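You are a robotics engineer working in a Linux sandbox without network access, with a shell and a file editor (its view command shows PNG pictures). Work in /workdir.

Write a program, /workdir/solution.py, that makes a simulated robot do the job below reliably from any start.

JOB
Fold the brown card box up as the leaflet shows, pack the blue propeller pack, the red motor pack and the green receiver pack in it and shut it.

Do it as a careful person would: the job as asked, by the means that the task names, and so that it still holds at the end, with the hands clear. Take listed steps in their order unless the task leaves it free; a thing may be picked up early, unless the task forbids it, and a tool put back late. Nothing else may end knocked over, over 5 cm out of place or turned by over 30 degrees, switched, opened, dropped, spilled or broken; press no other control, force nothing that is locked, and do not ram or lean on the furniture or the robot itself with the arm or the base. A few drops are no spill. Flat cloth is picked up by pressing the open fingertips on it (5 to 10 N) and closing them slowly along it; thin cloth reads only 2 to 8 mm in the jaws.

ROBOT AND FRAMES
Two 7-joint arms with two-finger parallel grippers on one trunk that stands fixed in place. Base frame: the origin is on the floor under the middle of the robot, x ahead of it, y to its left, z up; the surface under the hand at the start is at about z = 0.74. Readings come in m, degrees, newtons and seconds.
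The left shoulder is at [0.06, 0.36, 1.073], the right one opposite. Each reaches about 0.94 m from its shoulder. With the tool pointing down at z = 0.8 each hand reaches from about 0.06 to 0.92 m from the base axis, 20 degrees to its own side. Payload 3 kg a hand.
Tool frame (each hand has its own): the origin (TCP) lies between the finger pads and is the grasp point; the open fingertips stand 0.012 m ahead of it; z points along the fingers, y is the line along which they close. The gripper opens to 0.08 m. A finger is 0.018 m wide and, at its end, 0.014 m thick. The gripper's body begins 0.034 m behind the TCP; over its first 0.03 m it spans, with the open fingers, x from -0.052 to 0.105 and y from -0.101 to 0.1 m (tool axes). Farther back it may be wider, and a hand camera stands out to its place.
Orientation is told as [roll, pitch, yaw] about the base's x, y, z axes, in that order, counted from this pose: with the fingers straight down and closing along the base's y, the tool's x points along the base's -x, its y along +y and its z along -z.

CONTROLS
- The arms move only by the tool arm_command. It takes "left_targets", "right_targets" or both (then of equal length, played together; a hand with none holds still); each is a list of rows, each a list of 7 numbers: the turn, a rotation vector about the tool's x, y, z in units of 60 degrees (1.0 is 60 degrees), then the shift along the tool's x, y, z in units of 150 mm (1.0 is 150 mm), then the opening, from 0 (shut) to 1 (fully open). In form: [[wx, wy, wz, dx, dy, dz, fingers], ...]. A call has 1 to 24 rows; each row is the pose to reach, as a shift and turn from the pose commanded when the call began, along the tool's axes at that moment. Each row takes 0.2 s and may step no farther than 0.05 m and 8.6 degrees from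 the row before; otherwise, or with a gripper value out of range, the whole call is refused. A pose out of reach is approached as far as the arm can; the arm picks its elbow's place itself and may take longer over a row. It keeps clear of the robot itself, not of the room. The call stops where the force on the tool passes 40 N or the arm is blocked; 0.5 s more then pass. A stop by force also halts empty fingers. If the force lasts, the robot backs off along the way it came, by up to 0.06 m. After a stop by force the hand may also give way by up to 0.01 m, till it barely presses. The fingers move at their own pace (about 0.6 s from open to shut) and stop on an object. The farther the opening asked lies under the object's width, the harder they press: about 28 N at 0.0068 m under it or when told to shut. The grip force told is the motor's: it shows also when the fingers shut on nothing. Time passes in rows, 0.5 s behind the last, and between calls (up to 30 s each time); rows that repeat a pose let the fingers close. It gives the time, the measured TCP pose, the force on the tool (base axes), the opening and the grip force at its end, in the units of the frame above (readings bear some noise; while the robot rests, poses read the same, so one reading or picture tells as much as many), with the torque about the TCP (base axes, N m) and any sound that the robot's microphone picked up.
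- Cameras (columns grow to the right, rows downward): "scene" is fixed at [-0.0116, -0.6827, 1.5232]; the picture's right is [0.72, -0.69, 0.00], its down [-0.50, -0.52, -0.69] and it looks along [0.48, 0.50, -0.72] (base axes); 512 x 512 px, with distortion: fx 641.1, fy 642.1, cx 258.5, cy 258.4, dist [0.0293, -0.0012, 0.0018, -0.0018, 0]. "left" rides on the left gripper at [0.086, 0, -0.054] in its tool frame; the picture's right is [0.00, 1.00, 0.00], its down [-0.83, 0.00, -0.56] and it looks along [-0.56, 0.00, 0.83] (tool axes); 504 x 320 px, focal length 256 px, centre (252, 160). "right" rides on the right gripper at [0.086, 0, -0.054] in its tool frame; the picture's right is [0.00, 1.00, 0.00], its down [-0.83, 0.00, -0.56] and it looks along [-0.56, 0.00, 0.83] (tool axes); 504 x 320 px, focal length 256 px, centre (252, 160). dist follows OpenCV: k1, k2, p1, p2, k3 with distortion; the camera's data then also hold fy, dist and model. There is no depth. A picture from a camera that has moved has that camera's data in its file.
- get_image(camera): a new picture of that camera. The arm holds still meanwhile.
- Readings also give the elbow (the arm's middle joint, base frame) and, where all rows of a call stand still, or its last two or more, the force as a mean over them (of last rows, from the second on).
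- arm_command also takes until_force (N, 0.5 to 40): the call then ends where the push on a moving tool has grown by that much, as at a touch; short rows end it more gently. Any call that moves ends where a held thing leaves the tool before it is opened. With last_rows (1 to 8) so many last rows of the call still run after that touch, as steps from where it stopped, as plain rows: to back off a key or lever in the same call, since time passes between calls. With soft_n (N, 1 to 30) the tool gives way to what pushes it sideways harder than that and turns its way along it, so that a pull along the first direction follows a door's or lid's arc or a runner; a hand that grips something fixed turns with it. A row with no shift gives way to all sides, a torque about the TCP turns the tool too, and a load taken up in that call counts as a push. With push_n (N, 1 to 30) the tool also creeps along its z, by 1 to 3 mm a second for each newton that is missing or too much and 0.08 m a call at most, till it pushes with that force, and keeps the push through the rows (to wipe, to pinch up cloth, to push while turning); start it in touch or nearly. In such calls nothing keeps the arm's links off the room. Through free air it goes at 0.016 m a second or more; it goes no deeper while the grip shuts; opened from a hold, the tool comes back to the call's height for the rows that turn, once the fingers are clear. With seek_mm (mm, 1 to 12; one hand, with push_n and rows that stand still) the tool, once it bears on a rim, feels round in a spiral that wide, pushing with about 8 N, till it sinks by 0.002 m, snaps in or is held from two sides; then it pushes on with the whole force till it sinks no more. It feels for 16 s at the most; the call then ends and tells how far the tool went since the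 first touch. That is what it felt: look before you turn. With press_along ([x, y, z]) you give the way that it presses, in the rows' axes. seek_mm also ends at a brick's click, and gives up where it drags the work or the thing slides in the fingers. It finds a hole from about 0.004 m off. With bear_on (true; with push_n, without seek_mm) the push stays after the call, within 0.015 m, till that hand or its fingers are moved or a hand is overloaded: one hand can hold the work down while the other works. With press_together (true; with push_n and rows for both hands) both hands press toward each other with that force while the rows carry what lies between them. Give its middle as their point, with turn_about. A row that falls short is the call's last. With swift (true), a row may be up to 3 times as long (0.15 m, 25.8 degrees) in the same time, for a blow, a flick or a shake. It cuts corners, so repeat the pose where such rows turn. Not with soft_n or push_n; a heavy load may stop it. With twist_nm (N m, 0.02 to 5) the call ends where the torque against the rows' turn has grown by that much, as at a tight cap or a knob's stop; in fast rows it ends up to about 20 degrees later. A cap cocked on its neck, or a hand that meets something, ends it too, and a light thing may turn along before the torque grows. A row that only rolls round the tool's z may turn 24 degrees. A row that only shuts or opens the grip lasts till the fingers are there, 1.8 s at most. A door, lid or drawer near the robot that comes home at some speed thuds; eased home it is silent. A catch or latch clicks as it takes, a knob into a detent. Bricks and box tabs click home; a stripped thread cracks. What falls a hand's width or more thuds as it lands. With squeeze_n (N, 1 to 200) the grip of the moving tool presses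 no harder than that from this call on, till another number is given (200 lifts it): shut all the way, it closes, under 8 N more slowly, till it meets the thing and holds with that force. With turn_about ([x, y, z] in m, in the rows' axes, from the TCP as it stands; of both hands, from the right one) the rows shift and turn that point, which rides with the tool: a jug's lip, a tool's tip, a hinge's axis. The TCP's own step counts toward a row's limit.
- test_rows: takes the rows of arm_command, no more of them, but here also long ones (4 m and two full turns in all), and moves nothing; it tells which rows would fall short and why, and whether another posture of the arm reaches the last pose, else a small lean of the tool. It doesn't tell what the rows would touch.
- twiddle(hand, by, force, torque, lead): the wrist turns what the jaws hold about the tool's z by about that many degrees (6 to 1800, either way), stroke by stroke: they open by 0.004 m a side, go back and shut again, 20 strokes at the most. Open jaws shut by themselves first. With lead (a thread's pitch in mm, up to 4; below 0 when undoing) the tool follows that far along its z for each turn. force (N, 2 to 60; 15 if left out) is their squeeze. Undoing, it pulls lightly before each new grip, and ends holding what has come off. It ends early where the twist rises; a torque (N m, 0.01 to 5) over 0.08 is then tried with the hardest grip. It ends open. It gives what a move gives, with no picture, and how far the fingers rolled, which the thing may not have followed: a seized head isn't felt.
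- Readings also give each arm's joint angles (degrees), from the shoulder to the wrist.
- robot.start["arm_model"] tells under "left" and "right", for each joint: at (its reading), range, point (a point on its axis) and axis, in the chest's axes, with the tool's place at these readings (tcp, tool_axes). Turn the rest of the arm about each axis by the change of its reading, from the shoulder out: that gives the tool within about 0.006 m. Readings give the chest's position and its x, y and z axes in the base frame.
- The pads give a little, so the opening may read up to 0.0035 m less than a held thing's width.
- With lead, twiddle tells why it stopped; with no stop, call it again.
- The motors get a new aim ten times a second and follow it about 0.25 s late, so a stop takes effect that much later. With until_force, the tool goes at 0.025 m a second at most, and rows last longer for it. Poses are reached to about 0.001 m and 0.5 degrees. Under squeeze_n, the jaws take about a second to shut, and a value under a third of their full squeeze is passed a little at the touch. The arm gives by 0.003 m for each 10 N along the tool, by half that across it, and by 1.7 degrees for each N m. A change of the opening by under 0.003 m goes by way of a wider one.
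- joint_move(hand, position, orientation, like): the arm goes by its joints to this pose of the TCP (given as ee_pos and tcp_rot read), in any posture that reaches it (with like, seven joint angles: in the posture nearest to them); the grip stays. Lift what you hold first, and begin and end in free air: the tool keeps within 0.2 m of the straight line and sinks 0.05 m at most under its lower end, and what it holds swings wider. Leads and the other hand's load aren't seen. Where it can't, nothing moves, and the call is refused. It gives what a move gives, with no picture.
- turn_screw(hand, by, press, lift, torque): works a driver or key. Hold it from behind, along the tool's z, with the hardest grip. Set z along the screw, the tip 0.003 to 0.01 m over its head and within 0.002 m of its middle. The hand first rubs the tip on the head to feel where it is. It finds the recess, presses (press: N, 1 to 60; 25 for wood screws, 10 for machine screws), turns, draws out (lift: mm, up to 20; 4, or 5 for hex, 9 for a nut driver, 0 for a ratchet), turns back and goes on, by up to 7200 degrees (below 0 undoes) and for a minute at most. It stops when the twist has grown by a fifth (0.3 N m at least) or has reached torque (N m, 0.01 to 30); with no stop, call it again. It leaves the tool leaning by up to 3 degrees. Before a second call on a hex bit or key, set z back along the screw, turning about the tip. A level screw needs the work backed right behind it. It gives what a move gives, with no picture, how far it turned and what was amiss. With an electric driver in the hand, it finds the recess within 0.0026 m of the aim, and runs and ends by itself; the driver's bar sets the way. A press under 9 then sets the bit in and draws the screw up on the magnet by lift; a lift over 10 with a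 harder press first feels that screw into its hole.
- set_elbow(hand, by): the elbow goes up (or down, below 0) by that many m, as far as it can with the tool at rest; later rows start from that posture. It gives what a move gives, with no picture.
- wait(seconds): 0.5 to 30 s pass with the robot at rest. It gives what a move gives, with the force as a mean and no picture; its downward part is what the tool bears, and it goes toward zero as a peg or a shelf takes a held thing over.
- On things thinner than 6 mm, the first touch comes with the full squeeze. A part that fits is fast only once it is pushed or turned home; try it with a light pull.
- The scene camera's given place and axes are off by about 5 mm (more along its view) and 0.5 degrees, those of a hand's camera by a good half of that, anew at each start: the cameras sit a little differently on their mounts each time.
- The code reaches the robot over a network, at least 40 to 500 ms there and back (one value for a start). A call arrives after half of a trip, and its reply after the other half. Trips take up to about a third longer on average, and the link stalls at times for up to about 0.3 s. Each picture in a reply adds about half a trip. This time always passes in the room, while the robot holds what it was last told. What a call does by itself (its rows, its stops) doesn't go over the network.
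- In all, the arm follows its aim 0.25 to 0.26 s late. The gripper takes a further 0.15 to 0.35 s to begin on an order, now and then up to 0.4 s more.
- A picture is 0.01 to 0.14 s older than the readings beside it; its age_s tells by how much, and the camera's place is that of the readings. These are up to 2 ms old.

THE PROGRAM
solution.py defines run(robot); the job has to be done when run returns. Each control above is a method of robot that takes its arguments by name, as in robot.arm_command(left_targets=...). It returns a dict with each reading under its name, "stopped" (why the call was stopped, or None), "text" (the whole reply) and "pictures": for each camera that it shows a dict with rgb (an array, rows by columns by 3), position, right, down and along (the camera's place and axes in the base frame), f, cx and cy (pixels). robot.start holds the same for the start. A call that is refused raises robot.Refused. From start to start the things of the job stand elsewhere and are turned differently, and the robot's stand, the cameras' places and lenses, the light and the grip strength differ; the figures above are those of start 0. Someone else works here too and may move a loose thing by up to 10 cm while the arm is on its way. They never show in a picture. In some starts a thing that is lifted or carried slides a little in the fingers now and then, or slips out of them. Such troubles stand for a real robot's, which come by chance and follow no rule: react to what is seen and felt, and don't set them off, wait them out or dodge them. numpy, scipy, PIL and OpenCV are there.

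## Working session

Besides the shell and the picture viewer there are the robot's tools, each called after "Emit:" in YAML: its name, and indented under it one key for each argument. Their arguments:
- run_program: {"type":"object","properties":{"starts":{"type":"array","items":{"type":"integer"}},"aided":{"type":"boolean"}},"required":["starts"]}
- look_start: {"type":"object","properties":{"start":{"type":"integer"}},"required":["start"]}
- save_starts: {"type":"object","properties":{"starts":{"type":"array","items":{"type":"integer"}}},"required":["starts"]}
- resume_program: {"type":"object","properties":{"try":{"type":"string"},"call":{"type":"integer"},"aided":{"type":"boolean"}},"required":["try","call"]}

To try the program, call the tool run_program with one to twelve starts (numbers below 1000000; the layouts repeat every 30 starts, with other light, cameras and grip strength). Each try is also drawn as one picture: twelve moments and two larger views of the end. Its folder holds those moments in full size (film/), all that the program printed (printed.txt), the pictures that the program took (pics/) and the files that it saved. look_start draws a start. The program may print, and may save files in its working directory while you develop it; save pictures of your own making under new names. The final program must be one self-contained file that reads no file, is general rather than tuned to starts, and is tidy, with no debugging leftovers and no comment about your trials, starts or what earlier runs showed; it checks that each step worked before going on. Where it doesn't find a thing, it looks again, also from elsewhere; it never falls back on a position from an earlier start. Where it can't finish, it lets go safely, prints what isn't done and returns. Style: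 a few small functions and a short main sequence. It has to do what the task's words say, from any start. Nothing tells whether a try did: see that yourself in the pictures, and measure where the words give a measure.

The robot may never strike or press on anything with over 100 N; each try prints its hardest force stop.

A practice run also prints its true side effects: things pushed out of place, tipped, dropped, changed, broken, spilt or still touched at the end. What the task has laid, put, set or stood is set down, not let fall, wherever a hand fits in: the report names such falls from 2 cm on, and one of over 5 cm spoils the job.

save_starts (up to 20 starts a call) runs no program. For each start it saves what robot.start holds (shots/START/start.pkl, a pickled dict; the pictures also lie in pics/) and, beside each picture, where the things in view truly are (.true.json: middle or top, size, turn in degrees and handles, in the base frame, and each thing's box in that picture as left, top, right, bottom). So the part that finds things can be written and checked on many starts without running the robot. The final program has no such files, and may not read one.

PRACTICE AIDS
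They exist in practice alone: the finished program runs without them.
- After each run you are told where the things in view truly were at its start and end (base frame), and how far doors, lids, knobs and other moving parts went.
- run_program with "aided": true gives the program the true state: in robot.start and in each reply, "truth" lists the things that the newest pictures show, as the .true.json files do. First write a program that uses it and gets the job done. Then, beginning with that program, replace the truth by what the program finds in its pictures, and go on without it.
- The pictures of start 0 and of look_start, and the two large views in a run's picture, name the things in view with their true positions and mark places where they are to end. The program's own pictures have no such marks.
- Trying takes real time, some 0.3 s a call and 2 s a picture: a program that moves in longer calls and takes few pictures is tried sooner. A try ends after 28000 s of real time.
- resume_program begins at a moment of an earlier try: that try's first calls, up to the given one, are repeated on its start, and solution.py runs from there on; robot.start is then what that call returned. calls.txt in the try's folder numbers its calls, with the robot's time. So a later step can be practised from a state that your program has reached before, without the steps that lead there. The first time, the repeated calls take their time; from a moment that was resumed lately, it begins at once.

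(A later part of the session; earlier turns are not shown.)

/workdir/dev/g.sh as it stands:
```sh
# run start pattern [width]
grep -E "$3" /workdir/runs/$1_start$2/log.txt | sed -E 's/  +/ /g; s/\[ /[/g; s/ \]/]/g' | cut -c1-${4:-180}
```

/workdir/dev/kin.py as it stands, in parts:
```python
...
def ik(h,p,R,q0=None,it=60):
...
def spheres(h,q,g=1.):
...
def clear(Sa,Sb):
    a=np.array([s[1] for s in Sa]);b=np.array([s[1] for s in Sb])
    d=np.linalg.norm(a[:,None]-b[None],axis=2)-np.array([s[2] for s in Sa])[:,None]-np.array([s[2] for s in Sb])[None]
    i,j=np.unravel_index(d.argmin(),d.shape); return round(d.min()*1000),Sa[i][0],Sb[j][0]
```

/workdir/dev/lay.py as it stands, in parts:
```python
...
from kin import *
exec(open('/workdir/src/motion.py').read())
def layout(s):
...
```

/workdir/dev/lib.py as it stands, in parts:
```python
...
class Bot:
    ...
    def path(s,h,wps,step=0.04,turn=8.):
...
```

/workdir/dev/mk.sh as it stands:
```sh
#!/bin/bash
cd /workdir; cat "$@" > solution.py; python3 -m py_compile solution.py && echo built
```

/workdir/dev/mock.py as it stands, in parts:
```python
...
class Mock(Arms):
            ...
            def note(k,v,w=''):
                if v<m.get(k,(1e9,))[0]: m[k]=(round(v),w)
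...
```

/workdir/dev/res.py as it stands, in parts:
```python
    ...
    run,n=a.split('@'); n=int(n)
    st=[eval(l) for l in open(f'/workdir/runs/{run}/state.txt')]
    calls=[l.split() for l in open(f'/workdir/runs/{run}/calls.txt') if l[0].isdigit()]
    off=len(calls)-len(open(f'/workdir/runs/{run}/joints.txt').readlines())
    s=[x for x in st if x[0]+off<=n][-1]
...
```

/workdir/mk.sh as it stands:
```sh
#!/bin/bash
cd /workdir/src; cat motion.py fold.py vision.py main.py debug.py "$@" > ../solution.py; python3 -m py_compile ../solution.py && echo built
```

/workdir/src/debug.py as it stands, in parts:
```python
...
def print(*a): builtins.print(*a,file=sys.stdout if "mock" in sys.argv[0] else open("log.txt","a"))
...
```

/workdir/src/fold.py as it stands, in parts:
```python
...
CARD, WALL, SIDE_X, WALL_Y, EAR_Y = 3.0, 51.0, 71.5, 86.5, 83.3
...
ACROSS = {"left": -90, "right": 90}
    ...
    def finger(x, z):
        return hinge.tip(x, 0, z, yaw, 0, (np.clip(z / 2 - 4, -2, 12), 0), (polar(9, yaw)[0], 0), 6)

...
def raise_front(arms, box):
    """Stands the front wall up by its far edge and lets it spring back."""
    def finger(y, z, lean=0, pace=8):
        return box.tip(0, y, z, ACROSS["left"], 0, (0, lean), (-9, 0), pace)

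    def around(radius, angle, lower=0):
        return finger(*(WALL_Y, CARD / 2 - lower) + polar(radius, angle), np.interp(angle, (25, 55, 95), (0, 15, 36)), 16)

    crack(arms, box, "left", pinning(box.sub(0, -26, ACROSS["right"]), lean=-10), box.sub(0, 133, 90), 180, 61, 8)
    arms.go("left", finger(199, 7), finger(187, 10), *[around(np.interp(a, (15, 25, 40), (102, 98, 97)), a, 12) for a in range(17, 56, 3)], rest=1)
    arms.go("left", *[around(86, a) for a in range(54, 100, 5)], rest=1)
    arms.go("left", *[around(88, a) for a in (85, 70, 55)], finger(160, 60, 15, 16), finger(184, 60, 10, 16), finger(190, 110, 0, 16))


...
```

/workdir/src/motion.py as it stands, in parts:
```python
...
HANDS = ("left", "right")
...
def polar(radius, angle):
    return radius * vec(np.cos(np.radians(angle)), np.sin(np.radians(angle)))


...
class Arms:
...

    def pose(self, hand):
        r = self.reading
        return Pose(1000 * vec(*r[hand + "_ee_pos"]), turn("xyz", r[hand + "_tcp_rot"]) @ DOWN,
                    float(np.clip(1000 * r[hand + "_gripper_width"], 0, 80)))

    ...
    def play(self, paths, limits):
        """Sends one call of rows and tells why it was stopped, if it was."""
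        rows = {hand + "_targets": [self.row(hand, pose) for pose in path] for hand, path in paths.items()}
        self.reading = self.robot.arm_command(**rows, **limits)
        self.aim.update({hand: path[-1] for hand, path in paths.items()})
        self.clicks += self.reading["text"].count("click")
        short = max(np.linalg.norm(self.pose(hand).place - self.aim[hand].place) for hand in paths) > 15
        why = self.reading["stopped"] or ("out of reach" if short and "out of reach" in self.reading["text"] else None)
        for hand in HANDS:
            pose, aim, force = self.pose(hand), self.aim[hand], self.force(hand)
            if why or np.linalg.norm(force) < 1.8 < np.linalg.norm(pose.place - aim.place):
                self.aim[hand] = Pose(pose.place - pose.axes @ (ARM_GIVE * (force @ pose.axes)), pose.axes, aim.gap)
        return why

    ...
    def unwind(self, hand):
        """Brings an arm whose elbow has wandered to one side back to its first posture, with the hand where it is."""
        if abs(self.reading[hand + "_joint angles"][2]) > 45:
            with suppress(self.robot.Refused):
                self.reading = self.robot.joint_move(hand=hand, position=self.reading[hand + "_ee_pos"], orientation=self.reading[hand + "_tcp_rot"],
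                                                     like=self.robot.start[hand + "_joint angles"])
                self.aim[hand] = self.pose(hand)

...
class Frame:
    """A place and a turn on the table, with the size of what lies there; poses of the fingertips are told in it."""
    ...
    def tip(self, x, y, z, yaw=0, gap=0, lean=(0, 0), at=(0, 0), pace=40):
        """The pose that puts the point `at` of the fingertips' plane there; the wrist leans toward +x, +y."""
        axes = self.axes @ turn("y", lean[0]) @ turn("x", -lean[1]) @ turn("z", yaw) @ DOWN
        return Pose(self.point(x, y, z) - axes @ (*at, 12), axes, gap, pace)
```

```bash
cd /workdir; bash dev/g.sh 105 24 "^\[(21[3-9]|22[0-3])\]" 200; grep -E "^\((21[5-9])," runs/105_start24/joints.txt; bash dev/g.sh 105 2 "^\[(12[1-6]|13[4-8])\]" 200; grep -E "^\((12[1-5]|13[4-8])," runs/105_start2/joints.txt; bash dev/g.sh 105 18 "^\[(119|12[0-3])\]" 200;  grep -E "^\((119|12[0-3])," runs/105_start18/joints.txt; cat dev/mock.py | head -70
```

```text
[215] travel:210 L[-125.8 -220.4 88.] g0.0/34 F[1 0 0] R[33.8 -262.6 90.3] g80.0/0 F[0 0 0] b[1 -1 0]0 fs=89 ns=89 fw=16 
[216] pin:222 R[36.7 -258.2 6.7] g80.0/0 F[-9 -1 25] b[1 -1 0]0 fs=89 ns=89 fw=16 
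[217] pin:226 R[36.6 -258.3 6.5] g80.0/0 F[-4 1 28] b[1 -1 0]0 fs=89 ns=89 fw=16 
[218] pin:226 R[36.6 -258.3 6.5] g80.0/0 F[0 1 26] b[1 -1 0]0 fs=89 ns=89 fw=16 
[219] pin:226 R[36.6 -258.3 6.5] g80.0/0 F[5 1 26] b[1 -1 0]0 fs=89 ns=89 fw=16 
[220] pin:226 R[36.6 -258.3 6.4] g80.0/0 F[3 0 32] b[1 -1 0]0 fs=89 ns=89 fw=16 
[221] lift_edge:274 L[-125.8 -214. 4.7] g0.0/34 F[0 1 0] rF[3 1 32] b[1 -1 0]0 fs=89 ns=89 fw=16 
[222] lift_edge:279 L[-125.7 -215.9 0.9] g0.0/34 F[0 0 0] rF[3 1 32] b[1 -1 0]0 fs=89 ns=89 fw=16 
[223] lift_edge:279 L[-124.6 -216.5 0.7] g0.0/34 F[0 0 0] rF[3 0 32] b[1 -1 0]0 fs=89 ns=89 fw=16 
(215, [69.0, 49.2, -2.2, 78.2, 4.6, 53.8, 64.4], [24.5, 19.6, -24.4, 130.1, 9.5, 57.4, -6.9], False, False)
(216, [68.9, 49.0, -2.2, 78.8, 4.7, 53.3, 64.3], [21.4, 32.1, -19.8, 127.0, 15.2, 49.2, -10.2], False, False)
(217, [68.9, 49.0, -2.2, 78.8, 4.7, 53.3, 64.3], [21.4, 31.9, -19.7, 127.3, 15.3, 48.6, -10.2], False, False)
(218, [68.9, 49.0, -2.2, 78.7, 4.7, 53.3, 64.3], [21.4, 31.8, -19.7, 127.7, 15.4, 48.1, -10.2], False, False)
(219, [68.9, 49.0, -2.2, 78.7, 4.7, 53.3, 64.3], [21.5, 31.6, -19.7, 128.0, 15.4, 47.7, -10.3], False, False)
[121] travel:210 L[0.3 210. 91.5] g0.0/20 F[-1 -1 0] R[0.3 -26.1 89.1] g80.1/0 F[0 0 1] b[1 0 0]-0 fs=64 ns=63 
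[122] pin:222 R[0.7 -27. 4.7] g80.1/0 F[-4 -2 19] b[1 0 -1]-0 fs=64 ns=63 
[123] pin:226 R[0.8 -26.9 4.6] g80.1/0 F[-2 -3 29] b[1 0 -1]-0 fs=64 ns=63 
[124] lift_edge:274 L[-1.5 207.7 0.6] g0.0/20 F[0 0 1] rF[-2 -2 29] b[1 0 -1]-0 fs=64 ns=63 
[125] lift_edge:279 L[-0. 209.4 1.8] g0.0/21 F[0 0 0] rF[-2 -2 29] b[1 0 -1]-0 fs=64 ns=63 
[126] lift_edge:279 L[0. 208. 1.] g0.0/20 F[0 0 0] rF[-3 -3 29] b[1 0 -1]-0 fs=64 ns=63 
[134] lift_edge:281 L[0.3 178. 46.5] g0.0/20 F[0 4 1] rF[-2 -3 29] b[1 0 -1]-0 fs=64 FW=8 wt=33 ns=63 iw=15 
[135] crack:291 L[1.3 211.5 10.3] g0.0/21 F[0 1 -1] rF[-2 -3 30] b[1 0 -1]-0 fs=64 wt=13 ns=63 iw=2 
[136] raise_front:354 L[-0. 155.1 64.9] g0.0/21 F[-2 2 0] rF[-3 -3 28] b[1 0 -1]-0 fs=64 FW=24 wt=40 ns=63 iw=13 
[137] raise_front:355 L[1.5 80.4 82.1] g0.0/20 F[0 0 1] rF[-2 -4 29] b[1 0 -1]-0 fs=64 FW=82 wt=32 ns=63 iw=9 
[138] raise_front:356 L[-1. 198.9 108.9] g0.0/20 F[1 0 0] rF[-1 -3 29] b[1 0 -1]-0 fs=64 FW=40 wt=19 ns=63 iw=4 
(121, [53.8, 5.0, -25.2, 154.8, 0.4, 21.5, -63.8], [55.8, 11.2, -13.2, 147.3, 35.2, 17.4, -78.8], False, False)
(122, [53.8, 5.0, -25.2, 154.7, 0.5, 21.5, -63.9], [46.1, 26.6, -0.5, 140.8, 55.6, 8.7, -97.6], False, False)
(123, [53.8, 5.0, -25.2, 154.7, 0.5, 21.5, -63.9], [46.0, 26.6, -0.4, 140.8, 55.6, 8.7, -97.7], False, False)
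(124, [50.7, 24.1, -15.3, 149.8, 31.3, 9.3, -85.8], [46.0, 26.6, -0.4, 140.8, 55.7, 8.7, -97.7], False, False)
(125, [50.7, 23.9, -15.6, 149.7, 30.9, 9.6, -85.8], [46.0, 26.7, -0.4, 140.8, 55.6, 8.7, -97.6], False, False)
(134, [23.1, 15.1, 11.1, 151.4, 44.0, 10.5, -101.1], [46.0, 26.7, -0.4, 140.8, 55.6, 8.7, -97.6], False, False)
(135, [41.0, 21.2, -8.5, 151.3, 26.6, 8.4, -84.7], [46.0, 26.7, -0.4, 140.8, 55.6, 8.7, -97.6], False, False)
(136, [32.3, 12.4, 4.4, 150.3, 47.2, 14.0, -100.7], [46.0, 26.7, -0.4, 140.8, 55.6, 8.7, -97.6], False, False)
(137, [23.0, 14.9, 15.6, 142.6, 88.5, 24.5, -137.7], [45.9, 26.7, -0.4, 140.8, 55.6, 8.7, -97.6], False, False)
(138, [40.7, 1.7, -11.6, 154.7, 0.8, 23.5, -63.2], [45.9, 26.7, -0.3, 140.8, 55.6, 8.7, -97.6], False, False)
[119] fold_ear:341 L[-68.7 -47.3 35.4] g13.3/2 F[-1 0 0] rF[-3 0 28] b[-1 -1 0]0 fs=63 nbe=168 ns=87 
[120] fold_ear:342 L[-74.6 -97.1 85.4] g56.0/0 F[0 -1 0] rF[-2 0 26] b[-1 -1 0]0 fs=63 ns=63 
[121] travel:210 L[19.3 100.8 170.] g79.9/0 F[0 0 -1] R[26.7 -190.1 170.] g79.9/0 F[-1 -1 0] b[-1 0 0]0 fs=63 
[122] unwind:130 R[26.5 -189.6 170.3] g79.9/0 F[-1 0 0] b[-1 0 0]0 fs=63 
(119, [72.5, 28.7, -5.3, 130.7, 29.8, 13.3, -51.8], [119.8, -26.4, -126.8, 165.9, 36.9, 1.0, -135.1], False, False)
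(120, [78.7, 26.2, -10.6, 124.6, 22.6, 21.5, -42.1], [119.8, -26.4, -126.8, 165.9, 36.9, 1.0, -135.1], False, False)
(121, [69.2, 12.5, -28.5, 126.0, 23.5, 64.0, 25.8], [108.0, 51.6, -97.5, 144.9, 47.7, 84.1, -29.0], False, False)
(122, [69.2, 12.6, -28.5, 126.0, 23.5, 63.9, 25.7], [26.2, -7.6, -15.2, 149.2, 3.4, 61.7, 9.1], False, False)
(123, [69.2, 12.6, -28.5, 126.0, 23.5, 63.9, 25.7], [26.2, -7.6, -15.2, 149.2, 3.4, 61.7, 9.1], False, False)
"""kinematic dry run of the whole job: python3 dev/mock.py [layouts]"""
import sys,json,glob,pickle,os
sys.path[:0]=['/workdir/dev']
from kin import *
from multiprocessing import Pool
src=''.join(open('/workdir/src/'+f).read() for f in('motion.py','fold.py','vision.py','main.py')); exec(compile(src,'sol','exec'))
NAMES=['far side','near side','far front ear','near front ear','far back ear','near back ear','front wall','wall top','inner wall','back wall','lid','far wing','near wing','flap']
def layout(s):
    T={}
    for f in glob.glob(f'/workdir/shots/{s}/pics/*.true.json'):
        t=json.load(open(f)); t=t.get('things',t) if isinstance(t,dict) else t
        for x in t: T[x['name'].replace('brown card box ','')]=x
    return T
class Any:
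    def __matmul__(s,o): return np.array([26.,26,26])
    def __getitem__(s,o): return 28. if sys._getframe(1).f_code.co_name!='shove_blank' else 0.
    def __sub__(s,o): return np.zeros(3)
def holds_it(*a): return True
KIN='-k' in sys.argv
class Mock(Arms):
    clicks=property(lambda s:2,lambda s,v:None)
    def __init__(s,n):
        st=pickle.load(open(f'/workdir/shots/{n}/start.pkl','rb')); s.reading=st; s.truth=layout(n); s.robot=s
        s.aim={h:Arms.pose(s,h) for h in HANDS}; s.q={h:np.array(st[h+'_joint angles']) for h in HANDS}; s.log={}; s.rows=0; s.calls=0
        s.S={h:spheres(h,s.q[h]) for h in HANDS}; s.notes=[]
        s.leaf=vec(*s.truth['box leaflet']['centre']); s.foot=1000*s.leaf[0]-96.5
    def pose(s,h): return s.aim[h]
    def force(s,h): return Any()
    def unwind(s,h): pass
    def grip(s,h,g,q=200): s.go(h,s.shifted(h,gap=g),rest=1); return 5.5
    def move(s,rest=0,**kw):
        fr=sys._getframe(1); names=[]
        while fr:
            if fr.f_code.co_filename=='sol' and fr.f_code.co_name not in('go','both','work','<lambda>','move'): names.append(fr.f_code.co_name)
            fr=fr.f_back
        tag='/'.join(names[::-1][:2])
        P=s.between({h:p for h,p in kw.items() if h in HANDS}); n=max(map(len,P.values())); s.rows+=n+rest; s.calls+=(n+rest+23)//24
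        last={h:s.aim[h] for h in P}
        for i in range(n*KIN):
            cur={h:p[min(i,len(p)-1)] for h,p in P.items()}
            if i<n-1 and all(np.linalg.norm(cur[h].place-last[h].place)<35 and np.abs(cur[h].axes-last[h].axes).max()<0.2 for h in P): continue
            last=cur; m=s.log.setdefault(tag,{})
            def note(k,v,w=''):
                if v<m.get(k,(1e9,))[0]: m[k]=(round(v),w)
            for h,p in cur.items():
                s.q[h],e=ik(h,p.place/1000,p.axes,s.q[h],it=25); s.S[h]=spheres(h,s.q[h],p.gap/80)
                lo,hi=np.array(M[h]['range']).T; mg=np.minimum(s.q[h]-lo,hi-s.q[h]); mg[3]=min(mg[3],(s.q[h][3]-25)/2)
                note('joint',mg.min() if e<0.002 else -1000*e,f'{h[0]}{mg.argmin()+1}{p.place.round()}')
                C=np.array([x[1] for x in s.S[h]]); r=np.array([x[2] for x in s.S[h]])
                d=np.maximum((s.foot/1000-C[:,0])*0.866+(C[:,2]-0.74)*0.5,np.maximum(np.abs(C[:,1]-s.leaf[1])-0.21,C[:,2]-1.005))-r
                note('leaf',1000*d.min(),h[0]+s.S[h][d.argmin()][0])
                d=np.maximum(np.maximum(s.leaf[0]-0.04-C[:,0],C[:,1]-s.leaf[1]-0.31),np.abs(C[:,2]-1.24)-0.05)-r; note('shelf',1000*d.min(),h[0]+s.S[h][d.argmin()][0])
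                pz=min((p.place+p.axes@v)[2]-740 for v in((105,20,-38),(105,-20,-38),(30,101,-34),(-30,101,-34),(30,-101,-34),(-30,-101,-34))); note('table',pz,h[0])
            c=clear(s.S['left'],s.S['right']); note('arms',c[0],c[1]+'-'+c[2])
        s.aim.update({h:p[-1] for h,p in P.items()})
class Eyes:
    def __init__(s,a):
        s.arms=a
        s.a=a; s.hindered=Counter(); T=a.truth; t=T['brown card box']; s.fold=dict.fromkeys(NAMES,0.); s.set(Frame(*1000*vec(*t['centre'][:2]),t['yaw']%360-180))
        s.leaflet=Frame(a.foot,1000*a.leaf[1],0); s.packs={p:Frame(*1000*vec(*T[p.name]['centre'][:2]),T[p.name]['yaw'],p.size) for p in PACKS}
    def set(s,b): s.box=b; b.fold=s.fold
    def find_things(s,v): return True
    def views(s): return []
    def folded(s,e): return e
    def believe(s,e): s.fold.update(e)
    def see_box(s,expect,c=0): s.fold.update(expect); return True
    def see_pack(s,p): return True
def wrap(name,after):
    f=globals()[name]
    def g(*a): r=f(*a); after(*a); return r
```

```bash
cd /workdir; cat > /tmp/e1.py <<'EOF'
import sys,re; sys.path.insert(0,'dev')
from kin import *
exec(open('src/motion.py').read()); exec(open('src/fold.py').read())
for run,n in (('105_start16',170),('105_start18',149),('105_start23',128),('105_start2',137),('105_start24',166),('104_start21',142)):
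    J={(t:=eval(l))[0]:t for l in open(f'runs/{run}/joints.txt')}
    st=[eval(l.replace('np.float64','')) for l in open(f'runs/{run}/state.txt')]; sh=[s for s in st if s[0]<n][-1][1]
    box=Frame(*sh[:3]); SR=spheres('right',J[n][2])
    for lx,ly in ((0,1),(10,1),(18,1),(25,1),(18,1.25)):
        q=np.array(J[n-2][1]); o=[]
        for a,r,lower in ((17,101,12),(35,97,12),(55,97,12),(54,86,0),(70,86,0),(85,86,0),(99,86,0)):
            y,z=(WALL_Y,CARD/2-lower)+polar(r,a)
            p=box.tip(0,y,z,-90,0,(np.interp(a,(15,45),(0,lx)),ly*np.interp(a,(25,55,95),(0,15,36))),(-9,0))
            q,e=ik('left',p.place/1000,p.axes,q); c=clear(spheres('left',q,0),SR); o.append(f"{c[0]}{c[1]}{c[2]}")
        print(run,round(sh[0]),lx,ly,*o,q.round())
EOF
python3 /tmp/e1.py
```

```text
105_start16 365 0 1 44l6l5 48l6l5 42l6l5 40l6l5 34plugl5 28plugl5 22plugl5 [-19.  36.  51. 153. -25. -13. -43.]
105_start16 365 10 1 45l6l5 30l6l6 0l5l5 -1l5l5 -8l5l5 -1l6l5 4l6l5 [  28.   16.   18.  142.   85.   27. -122.]
105_start16 365 18 1 46l6l5 15l5l5 6l5l5 3l5l5 7l5l5 14l6l5 14l6l5 [  23.   17.   20.  141.   75.   33. -112.]
105_start16 365 25 1 46l6l5 6l5l5 18l5l5 14l5l5 22l6l5 27l6l5 21handl6 [  19.   19.   21.  139.   68.   39. -104.]
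105_start16 365 18 1.25 46l6l5 14l5l5 13l5l5 9l5l5 22l6l5 39l6l5 40handl6 [  22.   18.   18.  141.   88.   38. -125.]
105_start18 365 0 1 43l6l5 47l6l5 36l6l5 34l6l5 32plugl5 26plugl5 20plugl5 [-20.  37.  52. 153. -24. -12. -45.]
105_start18 365 10 1 44l6l5 29l6l5 -2l5l5 -6l5l5 -12l5l5 -3l6l5 2l6l5 [  27.   16.   18.  142.   84.   27. -122.]
105_start18 365 18 1 44l6l5 12l5l5 4l5l5 0l5l5 5l5l5 12l6l5 12l6l5 [  23.   17.   20.  141.   74.   33. -112.]
105_start18 365 25 1 45l6l5 4l5l5 16l5l5 12l6l5 20l6l5 25l6l5 21handl6 [  19.   19.   21.  139.   67.   39. -104.]
105_start18 365 18 1.25 44l6l5 12l5l5 11l5l5 7l5l5 20l6l5 37l6l5 41handl6 [  22.   18.   19.  141.   87.   39. -125.]
105_start23 365 0 1 52l6l5 54l6l6 35l6l5 33l6l5 41plugl5 35plugl5 29plugl5 [-23.  37.  53. 154. -25. -12. -45.]
105_start23 365 10 1 53l6l5 28l6l5 2l5l5 0l5l5 0l5l5 9l6l5 13l6l5 [  27.   15.   18.  143.   84.   28. -123.]
105_start23 365 18 1 53l6l5 15l5l5 12l5l5 8l5l5 15l6l5 23l6l5 24l6l5 [  22.   16.   19.  142.   74.   34. -113.]
105_start23 365 25 1 54l6l5 9l5l5 26l5l5 22l6l5 30l6l5 34handl6 24handl6 [  18.   18.   20.  140.   67.   40. -105.]
105_start23 365 18 1.25 53l6l5 14l5l5 20l5l5 16l5l5 31l6l5 49l6l5 43handl6 [  21.   17.   18.  143.   87.   39. -126.]
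105_start2 413 0 1 50l6l5 40l5l5 9l5l5 6l5l5 12l6l5 33l6l5 37l6l5 [  22.   15.   17.  143.   89.   24. -139.]
105_start2 413 10 1 48l6l5 25l5l5 24l5l5 20l5l5 30l6l5 43l6l5 48handl6 [  15.   16.   20.  142.   73.   31. -122.]
105_start2 413 18 1 46l6l5 24l5l5 43l5l5 38l5l5 49l6l5 52handl5 42handl5 [  12.   18.   21.  139.   64.   37. -111.]
105_start2 413 25 1 45l6l5 28l5l5 60l6l5 56l6l5 62handl5 49handl5 38handl6 [   9.   20.   21.  137.   58.   43. -104.]
105_start2 413 18 1.25 46l6l5 25l5l5 52l6l5 47l6l5 66l6l5 61handl6 51handl6 [  10.   19.   20.  140.   76.   42. -124.]
105_start24 462 0 1 58l6l5 59l6l5 53l6l5 50l6l5 41l6l5 41plugl5 36plugl5 [ -8.  44.  50. 130.   1.   1. -65.]
105_start24 462 10 1 59l6l5 43l6l5 35l5l5 31l5l5 29l5l5 26l6l5 18l6l5 [  5.  36.  40. 123.  43.  18. -93.]
105_start24 462 18 1 60l6l5 35l5l5 36l5l5 32l5l5 36l6l5 35l6l5 29l6l5 [ 10.  35.  33. 119.  46.  30. -90.]
105_start24 462 25 1 58l6l5 30l5l5 46l5l5 41l5l5 46handl5 36handl5 27handl6 [ 11.  36.  30. 116.  45.  38. -86.]
105_start24 462 18 1.25 60l6l5 36l5l5 43l5l5 38l5l5 47l6l5 50handl6 43handl6 [   4.   37.   38.  120.   59.   28. -105.]
104_start21 511 0 1 66l6l5 58l5l5 53l5l5 49l5l5 46l5l5 51l5l5 57l6l5 [-16.  43.  51. 129.   8.   6. -78.]
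104_start21 511 10 1 64l5l5 49l5l5 55l5l5 51l5l5 55l5l5 58l6l5 54l6l5 [  2.  34.  35. 122.  44.  25. -98.]
104_start21 511 18 1 62l5l5 48l5l5 68l5l5 64l5l5 71l6l5 62handl5 51handl6 [  5.  34.  30. 118.  43.  35. -93.]
104_start21 511 25 1 61l5l5 52l5l5 85l6l5 81l5l5 72handl5 59handl5 48handl6 [  6.  36.  27. 114.  41.  44. -88.]
104_start21 511 18 1.25 62l5l5 51l5l5 77l5l5 73l5l5 80handl5 69handl5 59handl6 [  -0.   36.   34.  119.   55.   35. -105.]
```

```bash
cd /workdir; bash dev/g.sh 105 26 "^\[(69|7[0-3])\]" 170; bash dev/g.sh 105 29 "^\[(10[1-5])\]" 170; bash dev/g.sh 105 9 "^\[(2[3-8])\]" 190; echo; grep -h "limit at" runs/10[2-5]_*/log.txt | sed -E 's/  +/ /g; s/\[ /[/g; s/ [a-zA-Z]+=-?[0-9]+//g; s/stopped in //; s/the force on the tool passed its limit at/limit/; s/\(the readings.*//' | grep -v "lock_front\|roll_front\|swing_lid\|tuck_flap" | cut -c1-170
```

```text
[69] lift_edge:279 L[-128.9 21.2 0.6] g0.0/20 F[-19 5 2] rF[7 -1 28] b[2 -1 0]0 fs=16 
[70] lift_edge:281 L[-108.8 20.3 38.2] g0.0/20 F[-4 -1 -2] rF[8 -1 28] b[3 -2 0]0 fs=16 ns=53 
[71] crack:291 L[-139.3 20.6 9.3] g0.0/19 F[1 0 1] rF[8 -1 28] b[3 -1 0]0 fs=16 ns=24 
[72] travel:210 L[-139.4 20.9 13.6] g0.0/20 F[0 0 -1] R[37.6 -24.2 7.] g79.9/0 F[-1 1 4] b[1 -2 0]0 fs=16 ns=24 ['stopped in row 2 (right hand): the force on the tool pas
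[73] travel:210 L[20.9 100.6 169.] g80.2/0 F[0 0 0] R[25.6 -189. 169.7] g79.9/0 F[0 0 0] b[-4 -3 0]-1 fs=16 
[101] lift_edge:279 L[-130.7 19.9 0.8] g0.0/27 F[-16 3 3] rF[4 -1 26] b[0 0 -1]-0 fs=20 
[102] lift_edge:281 L[-108.7 19.8 37.8] g0.0/27 F[0 0 0] rF[5 -1 26] b[1 0 -1]-0 ns=15 fs=20 
[103] crack:291 L[-140.9 19.9 8.3] g0.0/27 F[0 0 0] rF[5 -1 25] b[1 0 -1]-0 ns=15 fs=20 
[104] travel:210 L[-139.6 19.7 13.] g0.0/27 F[-1 0 1] R[36. -23.5 6.8] g79.7/0 F[-1 0 3] b[-1 0 -1]-0 ns=15 fs=20 ['stopped in row 2 (right hand): the force on the tool p
[105] travel:210 L[16.2 98.9 169.7] g79.8/0 F[1 0 -1] R[21. -190.3 171.9] g79.7/0 F[-1 0 1] b[-3 -2 -1]-0 fs=20 
[24] travel:210 L[91. 162.3 88.4] g0.1/23 F[0 0 1] R[76.5 -330.3 87.3] g0.0/23 F[1 1 0] b[0 0 -1]-0 
[25] square_blank:246 L[88.1 166.1 20.3] g1.2/3 F[0 0 0] R[79.1 -329.4 23.2] g0.0/22 F[0 1 -1] b[0 0 -1]-0 ['stopped in row 4 (left hand): the force on the tool passed its limit at 40 N (the
[26] square_blank:246 L[89.1 164.8 0.5] g0.2/0 F[0 1 0] R[77.8 -329.4 2.7] g0.0/23 F[0 0 0] b[0 0 -1]-0 ['stopped in row 7 (left hand): the force on the tool passed its limit at 40 N (the re
[27] square_blank:246 L[88.5 163. 0.9] g0.2/0 F[0 0 1] R[77.2 -330.5 1.8] g0.0/22 F[0 0 -1] b[0 0 -1]-0 
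[28] square_blank:247 L[51.2 155.9 1.] g0.2/0 F[1 0 0] R[12.9 -325.8 1.4] g0.0/22 F[1 1 -1] b[-36 3 0]-3 

[120] lift_edge:258 L[1.3 206. 0.7] g13.9/0 F[0 1 5] rF[-2 -2 5] b[-3 -1 0]1 ['row 3 (left hand): limit 40 N 
[45] shove_blank:239 R[-1. -357.2 0.9] g60.3/0 F[0 -1 0] b[-1 0 0]-0 ['row 8 (right hand): limit 40 N 
[46] shove_blank:239 L[0. 199.3 170.5] g0.0/30 F[0 0 0] R[0.7 -345.6 1. ] g60.3/0 F[0 0 0] b[0 8 0]-0 ['row 5 (right hand): limit 40 N 
[141] pin:206 R[-1.4 -155.8 6.6] g80.2/0 F[0 -1 4] b[0 0 0]-0 ['row 13 (right hand): limit 42 N 
[142] pin:206 L[117.3 130.9 91.1] g0.0/30 F[-1 0 0] R[-1.4 -155.8 6.5] g79.7/0 F[-11 1 38] b[0 -1 0]-0 ['row 6 (right hand): limit 40 N 
[143] pin:206 L[117.8 132.2 90. ] g0.0/30 F[1 1 1] R[-0. -157.2 6.4] g80.1/0 F[3 -2 5] b[1 -1 0]-0 ['row 5 (right hand): limit 45 N 
While trying to fold the far front ear to 90 degrees: a move was stopped: row 5 (right hand): limit 45 N 
[65] shove_blank:239 R[-2. -197.5 1.2] g59.4/0 F[-1 0 1] b[2 158 1]-1 ['row 22 (right hand): limit 40 N 
[180] lift_edge:258 L[-0.1 205.6 0.8] g13.9/0 F[1 0 0] rF[-2 0 9] b[0 -2 0]0 ['row 3 (left hand): limit 40 N 
While trying to fold the front wall to 90 degrees: a move was stopped: row 5 (right hand): limit 40 N 
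[51] shove_blank:239 R[3.3 -351.2 0.8] g59.5/0 F[0 0 0] b[0 2 0]0 ['row 9 (right hand): limit 40 N 
[52] shove_blank:239 L[0.8 198. 168.4] g0.0/19 F[0 -1 0] R[-1.2 -253.8 0.9] g59.5/0 F[0 0 1] b[1 102 0]0 ['row 14 (right hand): limit 40 N 
[75] travel:194 L[-58.6 19.8 73.6] g49.8/0 F[-1 1 0] R[1.8 -156.5 6.6] g80.0/0 F[1 -1 2] b[4 -1 0]-1 ['row 2 (right hand): limit 40 N 
[234] pin:206 R[36.7 -261.7 6.9] g80.0/0 F[0 1 4] b[1 0 0]0 ['row 13 (right hand): limit 43 N 
[114] lift_edge:258 L[0.4 207.2 0.4] g0.0/0 F[-1 0 5] rF[-3 -1 31] b[-1 0 -1]-0 ['row 4 (left hand): limit 40 N 
[206] lift_edge:259 L[-113.5 -218.1 5.3] g0.0/23 F[-1 1 0] rF[1 0 4] b[5 0 0]-0 ['row 5 (right hand): limit 40 N 
[37] shove_blank:250 R[-0.6 -244.7 1. ] g60.2/0 F[1 0 -1] b[1 115 0]0 ['row 2 (right hand): limit 40 N 
[154] lift_edge:269 L[0.2 209. 0.8] g0.0/0 F[-1 0 0] rF[0 -2 3] b[1 -1 0]-0 ['row 3 (left hand): limit 40 N 
[155] lift_edge:269 L[-0.3 207.8 0.9] g0.0/0 F[1 0 -1] R[-0. -23.3 4.9] g79.9/0 F[-1 -1 0] b[1 -1 0]-0 ['row 4 (left hand): limit 40 N 
[168] lift_edge:269 L[0.6 203.6 0.6] g6.2/0 F[0 0 0] rF[0 -1 3] b[0 0 0]-0 ['row 3 (left hand): limit 40 N 
[173] lift_edge:271 L[0.4 202.5 5.2] g0.1/0 F[1 3 0] rF[0 0 4] b[1 0 0]-0 ['row 4 (right hand): limit 43 N 
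[174] lift_edge:271 L[0.2 198.4 11.4] g0.1/0 F[1 2 0] R[-0.8 -24. 4.9] g80.0/0 F[2 0 2] b[1 0 0]-0 ['row 5 (right hand): limit 45 N 
[175] lift_edge:271 L[-0.3 196.8 10.9] g0.1/0 F[0 0 0] R[-0.9 -24.3 4.8] g79.9/0 F[0 -1 6] b[0 0 0]-0 ['row 5 (right hand): limit 42 N 
While trying to fold the front wall to 47 degrees: a move was stopped: row 5 (right hand): limit 42 N 
[196] raise_front:345 L[1.1 67.1 78.6] g0.0/28 F[0 0 1] rF[0 2 2] b[0 -3 0]-0 ['left hand out of reach, approached as far as the arm can: row 13 (row 13: the arm would me
[235] pin:212 L[1. 75.1 72. ] g79.6/0 F[-1 0 0] b[1 -1 -1]-0 ['row 4 (left hand): limit 40 N 
[236] pin:212 L[1.3 75.9 71.5] g79.7/0 F[1 0 3] R[65.5 -262.4 89.4] g39.9/0 F[1 0 0] b[1 -1 0]-0 ['row 8 (left hand): limit 44 N 
[237] pin:212 L[1.4 75.5 71.7] g79.7/1 F[0 -1 3] R[65.4 -262.4 89.5] g39.9/0 F[0 -1 0] b[1 -1 0]-0 ['row 6 (left hand): limit 48 N 
While trying to fold the back wall to 12 degrees: a move was stopped: row 6 (left hand): limit 48 N 
[244] pin:212 L[0.2 74.7 72.9] g79.6/0 F[-1 -1 1] b[1 1 0]0 ['row 4 (left hand): limit 40 N 
[245] pin:212 L[0.4 76.7 72. ] g79.5/0 F[2 -1 2] R[66.5 -262.6 90. ] g39.5/0 F[0 0 0] b[1 1 0]0 ['row 7 (left hand): limit 42 N 
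[246] pin:212 L[1.1 75.5 72.1] g79.8/1 F[3 -1 5] R[66.9 -262.6 89.8] g39.5/0 F[-1 -1 0] b[1 1 0]0 ['row 5 (left hand): limit 48 N 
While trying to fold the back wall to 12 degrees: a move was stopped: row 5 (left hand): limit 48 N 
[253] pin:212 L[0.4 75.8 71.9] g79.8/0 F[1 0 2] b[1 1 0]-0 ['row 4 (left hand): limit 40 N 
[254] pin:212 L[0.4 75.1 72.2] g79.5/0 F[1 0 6] R[67.1 -262.4 90.2] g39.6/0 F[-2 0 0] b[1 1 0]-0 ['row 6 (left hand): limit 43 N 
[255] pin:212 L[0.9 75.1 72.8] g79.5/0 F[0 0 4] R[67.2 -262.5 90.2] g39.6/0 F[1 1 0] b[1 1 0]-0 ['row 5 (left hand): limit 49 N 
While trying to fold the back wall to 12 degrees: a move was stopped: row 5 (left hand): limit 49 N 
While trying to shut the lid: a move was stopped: row 7 (right hand): limit 55 N 
[25] square_blank:236 L[87.8 166.5 20.3] g0.1/21 F[-1 0 4] R[79.6 -329.7 22. ] g0.2/23 F[0 0 -1] b[0 0 0]-0 ['row 4 (left hand): limit 40 N 
While trying to lock the front wall: a move was stopped: row 6 (left hand): limit 52 N 
[55] travel:210 L[-139.4 19.7 12.9] g0.0/28 F[0 1 1] R[36.4 -24.9 7.1] g79.8/0 F[-1 0 1] b[1 -1 0]-0 ['row 2 (right hand): limit 40 N 
While trying to shut the lid: a move was stopped: row 8 (left hand): limit 42 N 
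[360] travel:210 L[2.6 94.1 181. ] g79.9/0 F[0 0 0] R[0.9 86.5 174.4] g63.3/0 F[0 0 -1] b[1 -1 -1]-0 ['row 3 (left hand): limit 40 N 
[361] travel:210 L[6.2 96.5 182.2] g79.9/0 F[0 2 0] R[4.4 90.3 174.9] g63.3/0 F[0 -1 0] b[1 -1 -1]-0 ['row 10 (left hand): limit 46 N 
[362] travel:210 L[5.3 96.6 183.2] g79.9/0 F[1 2 1] R[4.6 91.4 174.6] g63.3/0 F[1 -2 -1] b[1 -1 -1]-0 ['row 9 (left hand): limit 45 N 
While trying to shut the lid: a move was stopped: row 9 (left hand): limit 45 N 
[370] travel:210 L[1. 84.1 179.1] g79.8/0 F[0 1 0] R[0.5 73.6 181.1] g63.8/0 F[0 0 0] b[1 0 0]-0 ['row 3 (right hand): limit 40 N 
[371] travel:210 L[4.1 96.9 178.1] g79.9/0 F[0 5 -2] R[4.5 85.8 180.2] g63.6/0 F[0 -4 3] b[1 0 0]-0 ['row 12 (left hand): limit 43 N 
[372] travel:210 L[4.9 96.4 178.8] g79.9/0 F[1 0 0] R[5.1 86. 181.2] g63.6/0 F[0 0 1] b[1 0 0]-0 ['row 8 (left hand): limit 43 N 
While trying to shut the lid: a move was stopped: row 8 (left hand): limit 43 N 
[11] square_blank:246 L[87.7 163.6 3.9] g12.1/3 F[0 -1 0] R[-77.7 -330.3 5.4] g0.0/20 F[0 1 0] b[0 -1 0]-0 ['row 6 (left hand): limit 40 N 
[82] shove_blank:260 R[-0.6 -329.7 1. ] g59.8/0 F[0 -1 0] b[0 23 0]0 ['row 4 (right hand): limit 40 N 
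[84] shove_blank:260 R[1. -331.3 0.8] g59.8/0 F[-1 -1 0] b[0 27 0]0 ['row 2 (right hand): limit 40 N 
While trying to shut the lid: a move was stopped: row 7 (right hand): limit 56 N 
While trying to shut the lid: a move was stopped: row 8 (right hand): limit 50 N 
[85] shove_blank:260 R[-0.1 -337.2 1.2] g59.9/0 F[-1 0 0] b[1 20 0]0 ['row 2 (right hand): limit 40 N 
[72] travel:210 L[-139.4 20.9 13.6] g0.0/20 F[0 0 -1] R[37.6 -24.2 7. ] g79.9/0 F[-1 1 4] b[1 -2 0]0 ['row 2 (right hand): limit 40 N 
[138] lift_edge:279 L[-0.4 206.6 0.7] g13.2/2 F[1 -1 -1] rF[-1 0 31] b[0 -1 0]-0 ['row 4 (left hand): limit 40 N 
[104] travel:210 L[-139.6 19.7 13. ] g0.0/27 F[-1 0 1] R[36. -23.5 6.8] g79.7/0 F[-1 0 3] b[-1 0 -1]-0 ['row 2 (right hand): limit 40 N 
[25] square_blank:246 L[88.1 166.1 20.3] g1.2/3 F[0 0 0] R[79.1 -329.4 23.2] g0.0/22 F[0 1 -1] b[0 0 -1]-0 ['row 4 (left hand): limit 40 N 
[26] square_blank:246 L[89.1 164.8 0.5] g0.2/0 F[0 1 0] R[77.8 -329.4 2.7] g0.0/23 F[0 0 0] b[0 0 -1]-0 ['row 7 (left hand): limit 40 N 
```

```bash
cd /workdir; python3 - <<'EOF'
import re
p='src/motion.py'; s=open(p).read()
old=s[s.index('        self.reading = self.robot.arm_command(**rows'):s.index('        for hand in HANDS:\n            pose, aim, force')]
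new='''        self.note(self.robot.arm_command(**rows, **limits))
        self.aim.update({hand: path[-1] for hand, path in paths.items()})
        short = max(np.linalg.norm(self.pose(hand).place - self.aim[hand].place) for hand in paths) > 15
        why = self.reading["stopped"] or ("out of reach" if short and "out of reach" in self.reading["text"] else None)
        if why:
            self.note(self.robot.wait(seconds=0.8))
'''
s=s.replace(old,new)
s=s.replace('''    def pose(self, hand):
''','''    def note(self, reading):
        self.reading = reading
        self.clicks += reading["text"].count("click")

    def pose(self, hand):
''')
s=s.replace('''                self.reading = self.robot.joint_move(hand=hand, position=self.reading[hand + "_ee_pos"], orientation=self.reading[hand + "_tcp_rot"],
                                                     like=self.robot.start[hand + "_joint angles"])
''','''                self.note(self.robot.joint_move(hand=hand, position=self.reading[hand + "_ee_pos"], orientation=self.reading[hand + "_tcp_rot"],
                                                like=self.robot.start[hand + "_joint angles"]))
''')
open(p,'w').write(s)
p='src/fold.py'; s=open(p).read()
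s=s.replace('''    def finger(y, z, lean=0, pace=8):
        return box.tip(0, y, z, ACROSS["left"], 0, (0, lean), (-9, 0), pace)

    def around(radius, angle, lower=0):
        return finger(*(WALL_Y, CARD / 2 - lower) + polar(radius, angle), np.interp(angle, (25, 55, 95), (0, 15, 36)), 16)
''','''    def finger(y, z, lean=(0, 0), pace=8):
        return box.tip(0, y, z, ACROSS["left"], 0, lean, (-9, 0), pace)

    def around(radius, angle, lower=0):
        lean = np.interp(angle, (15, 45), (0, 24)), np.interp(angle, (25, 55, 95), (0, 17, 39))
        return finger(*(WALL_Y, CARD / 2 - lower) + polar(radius, angle), lean, 16)
''')
s=s.replace("finger(160, 60, 15, 16), finger(184, 60, 10, 16), finger(190, 110, 0, 16))","finger(160, 60, (22, 16), 16), finger(186, 60, (18, 12), 16), finger(190, 110, (18, 8), 16))")
open(p,'w').write(s)
EOF
grep -n "text" runs/105_start9/printed.txt | head -3; ./mk.sh; python3 dev/mock.py -k 16 9 21 2>&1 | tail -40 | cut -c1-220
```

```text
built
16 2406 g0/0 room28 ->[ 50. 350.]-90 room28 b0/0 room70 ->[-20. 310.]-90 room18 square[ 366. -127.] shove37 slide[366.  15.] g0/0 room23  r11/180 room12{'leaf': 12}  b0/0 room63 
9 2279 r0/180 room84 ->[ 50. 280.]-270 room18 square[ 464. -188.] slide[ 464. -100.] g0/0 room65  r0/180 room18  b0/180 room65 
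21 2277 square[ 514. -112.] slide[514. -70.] g0/90 room20  g0/0 room36  r0/0 room68  b0/180 room124 
start_side/crack_across        arms 17@21:l7-l5 BAD[21]1
lock_front/roll_front          arms 17@9:l6-l5 BAD[9, 16]2
start_wing/crack_across        arms 2@21:l7-l5 BAD[21, 9, 16]3
lift_lid                       arms 10@16:l5-l7 BAD[16]1
raise_back                     arms 15@9:l5-hand BAD[9, 16]2
shut/tuck_flap                 arms 8@9:finger-hand BAD[9, 16, 21]3
```

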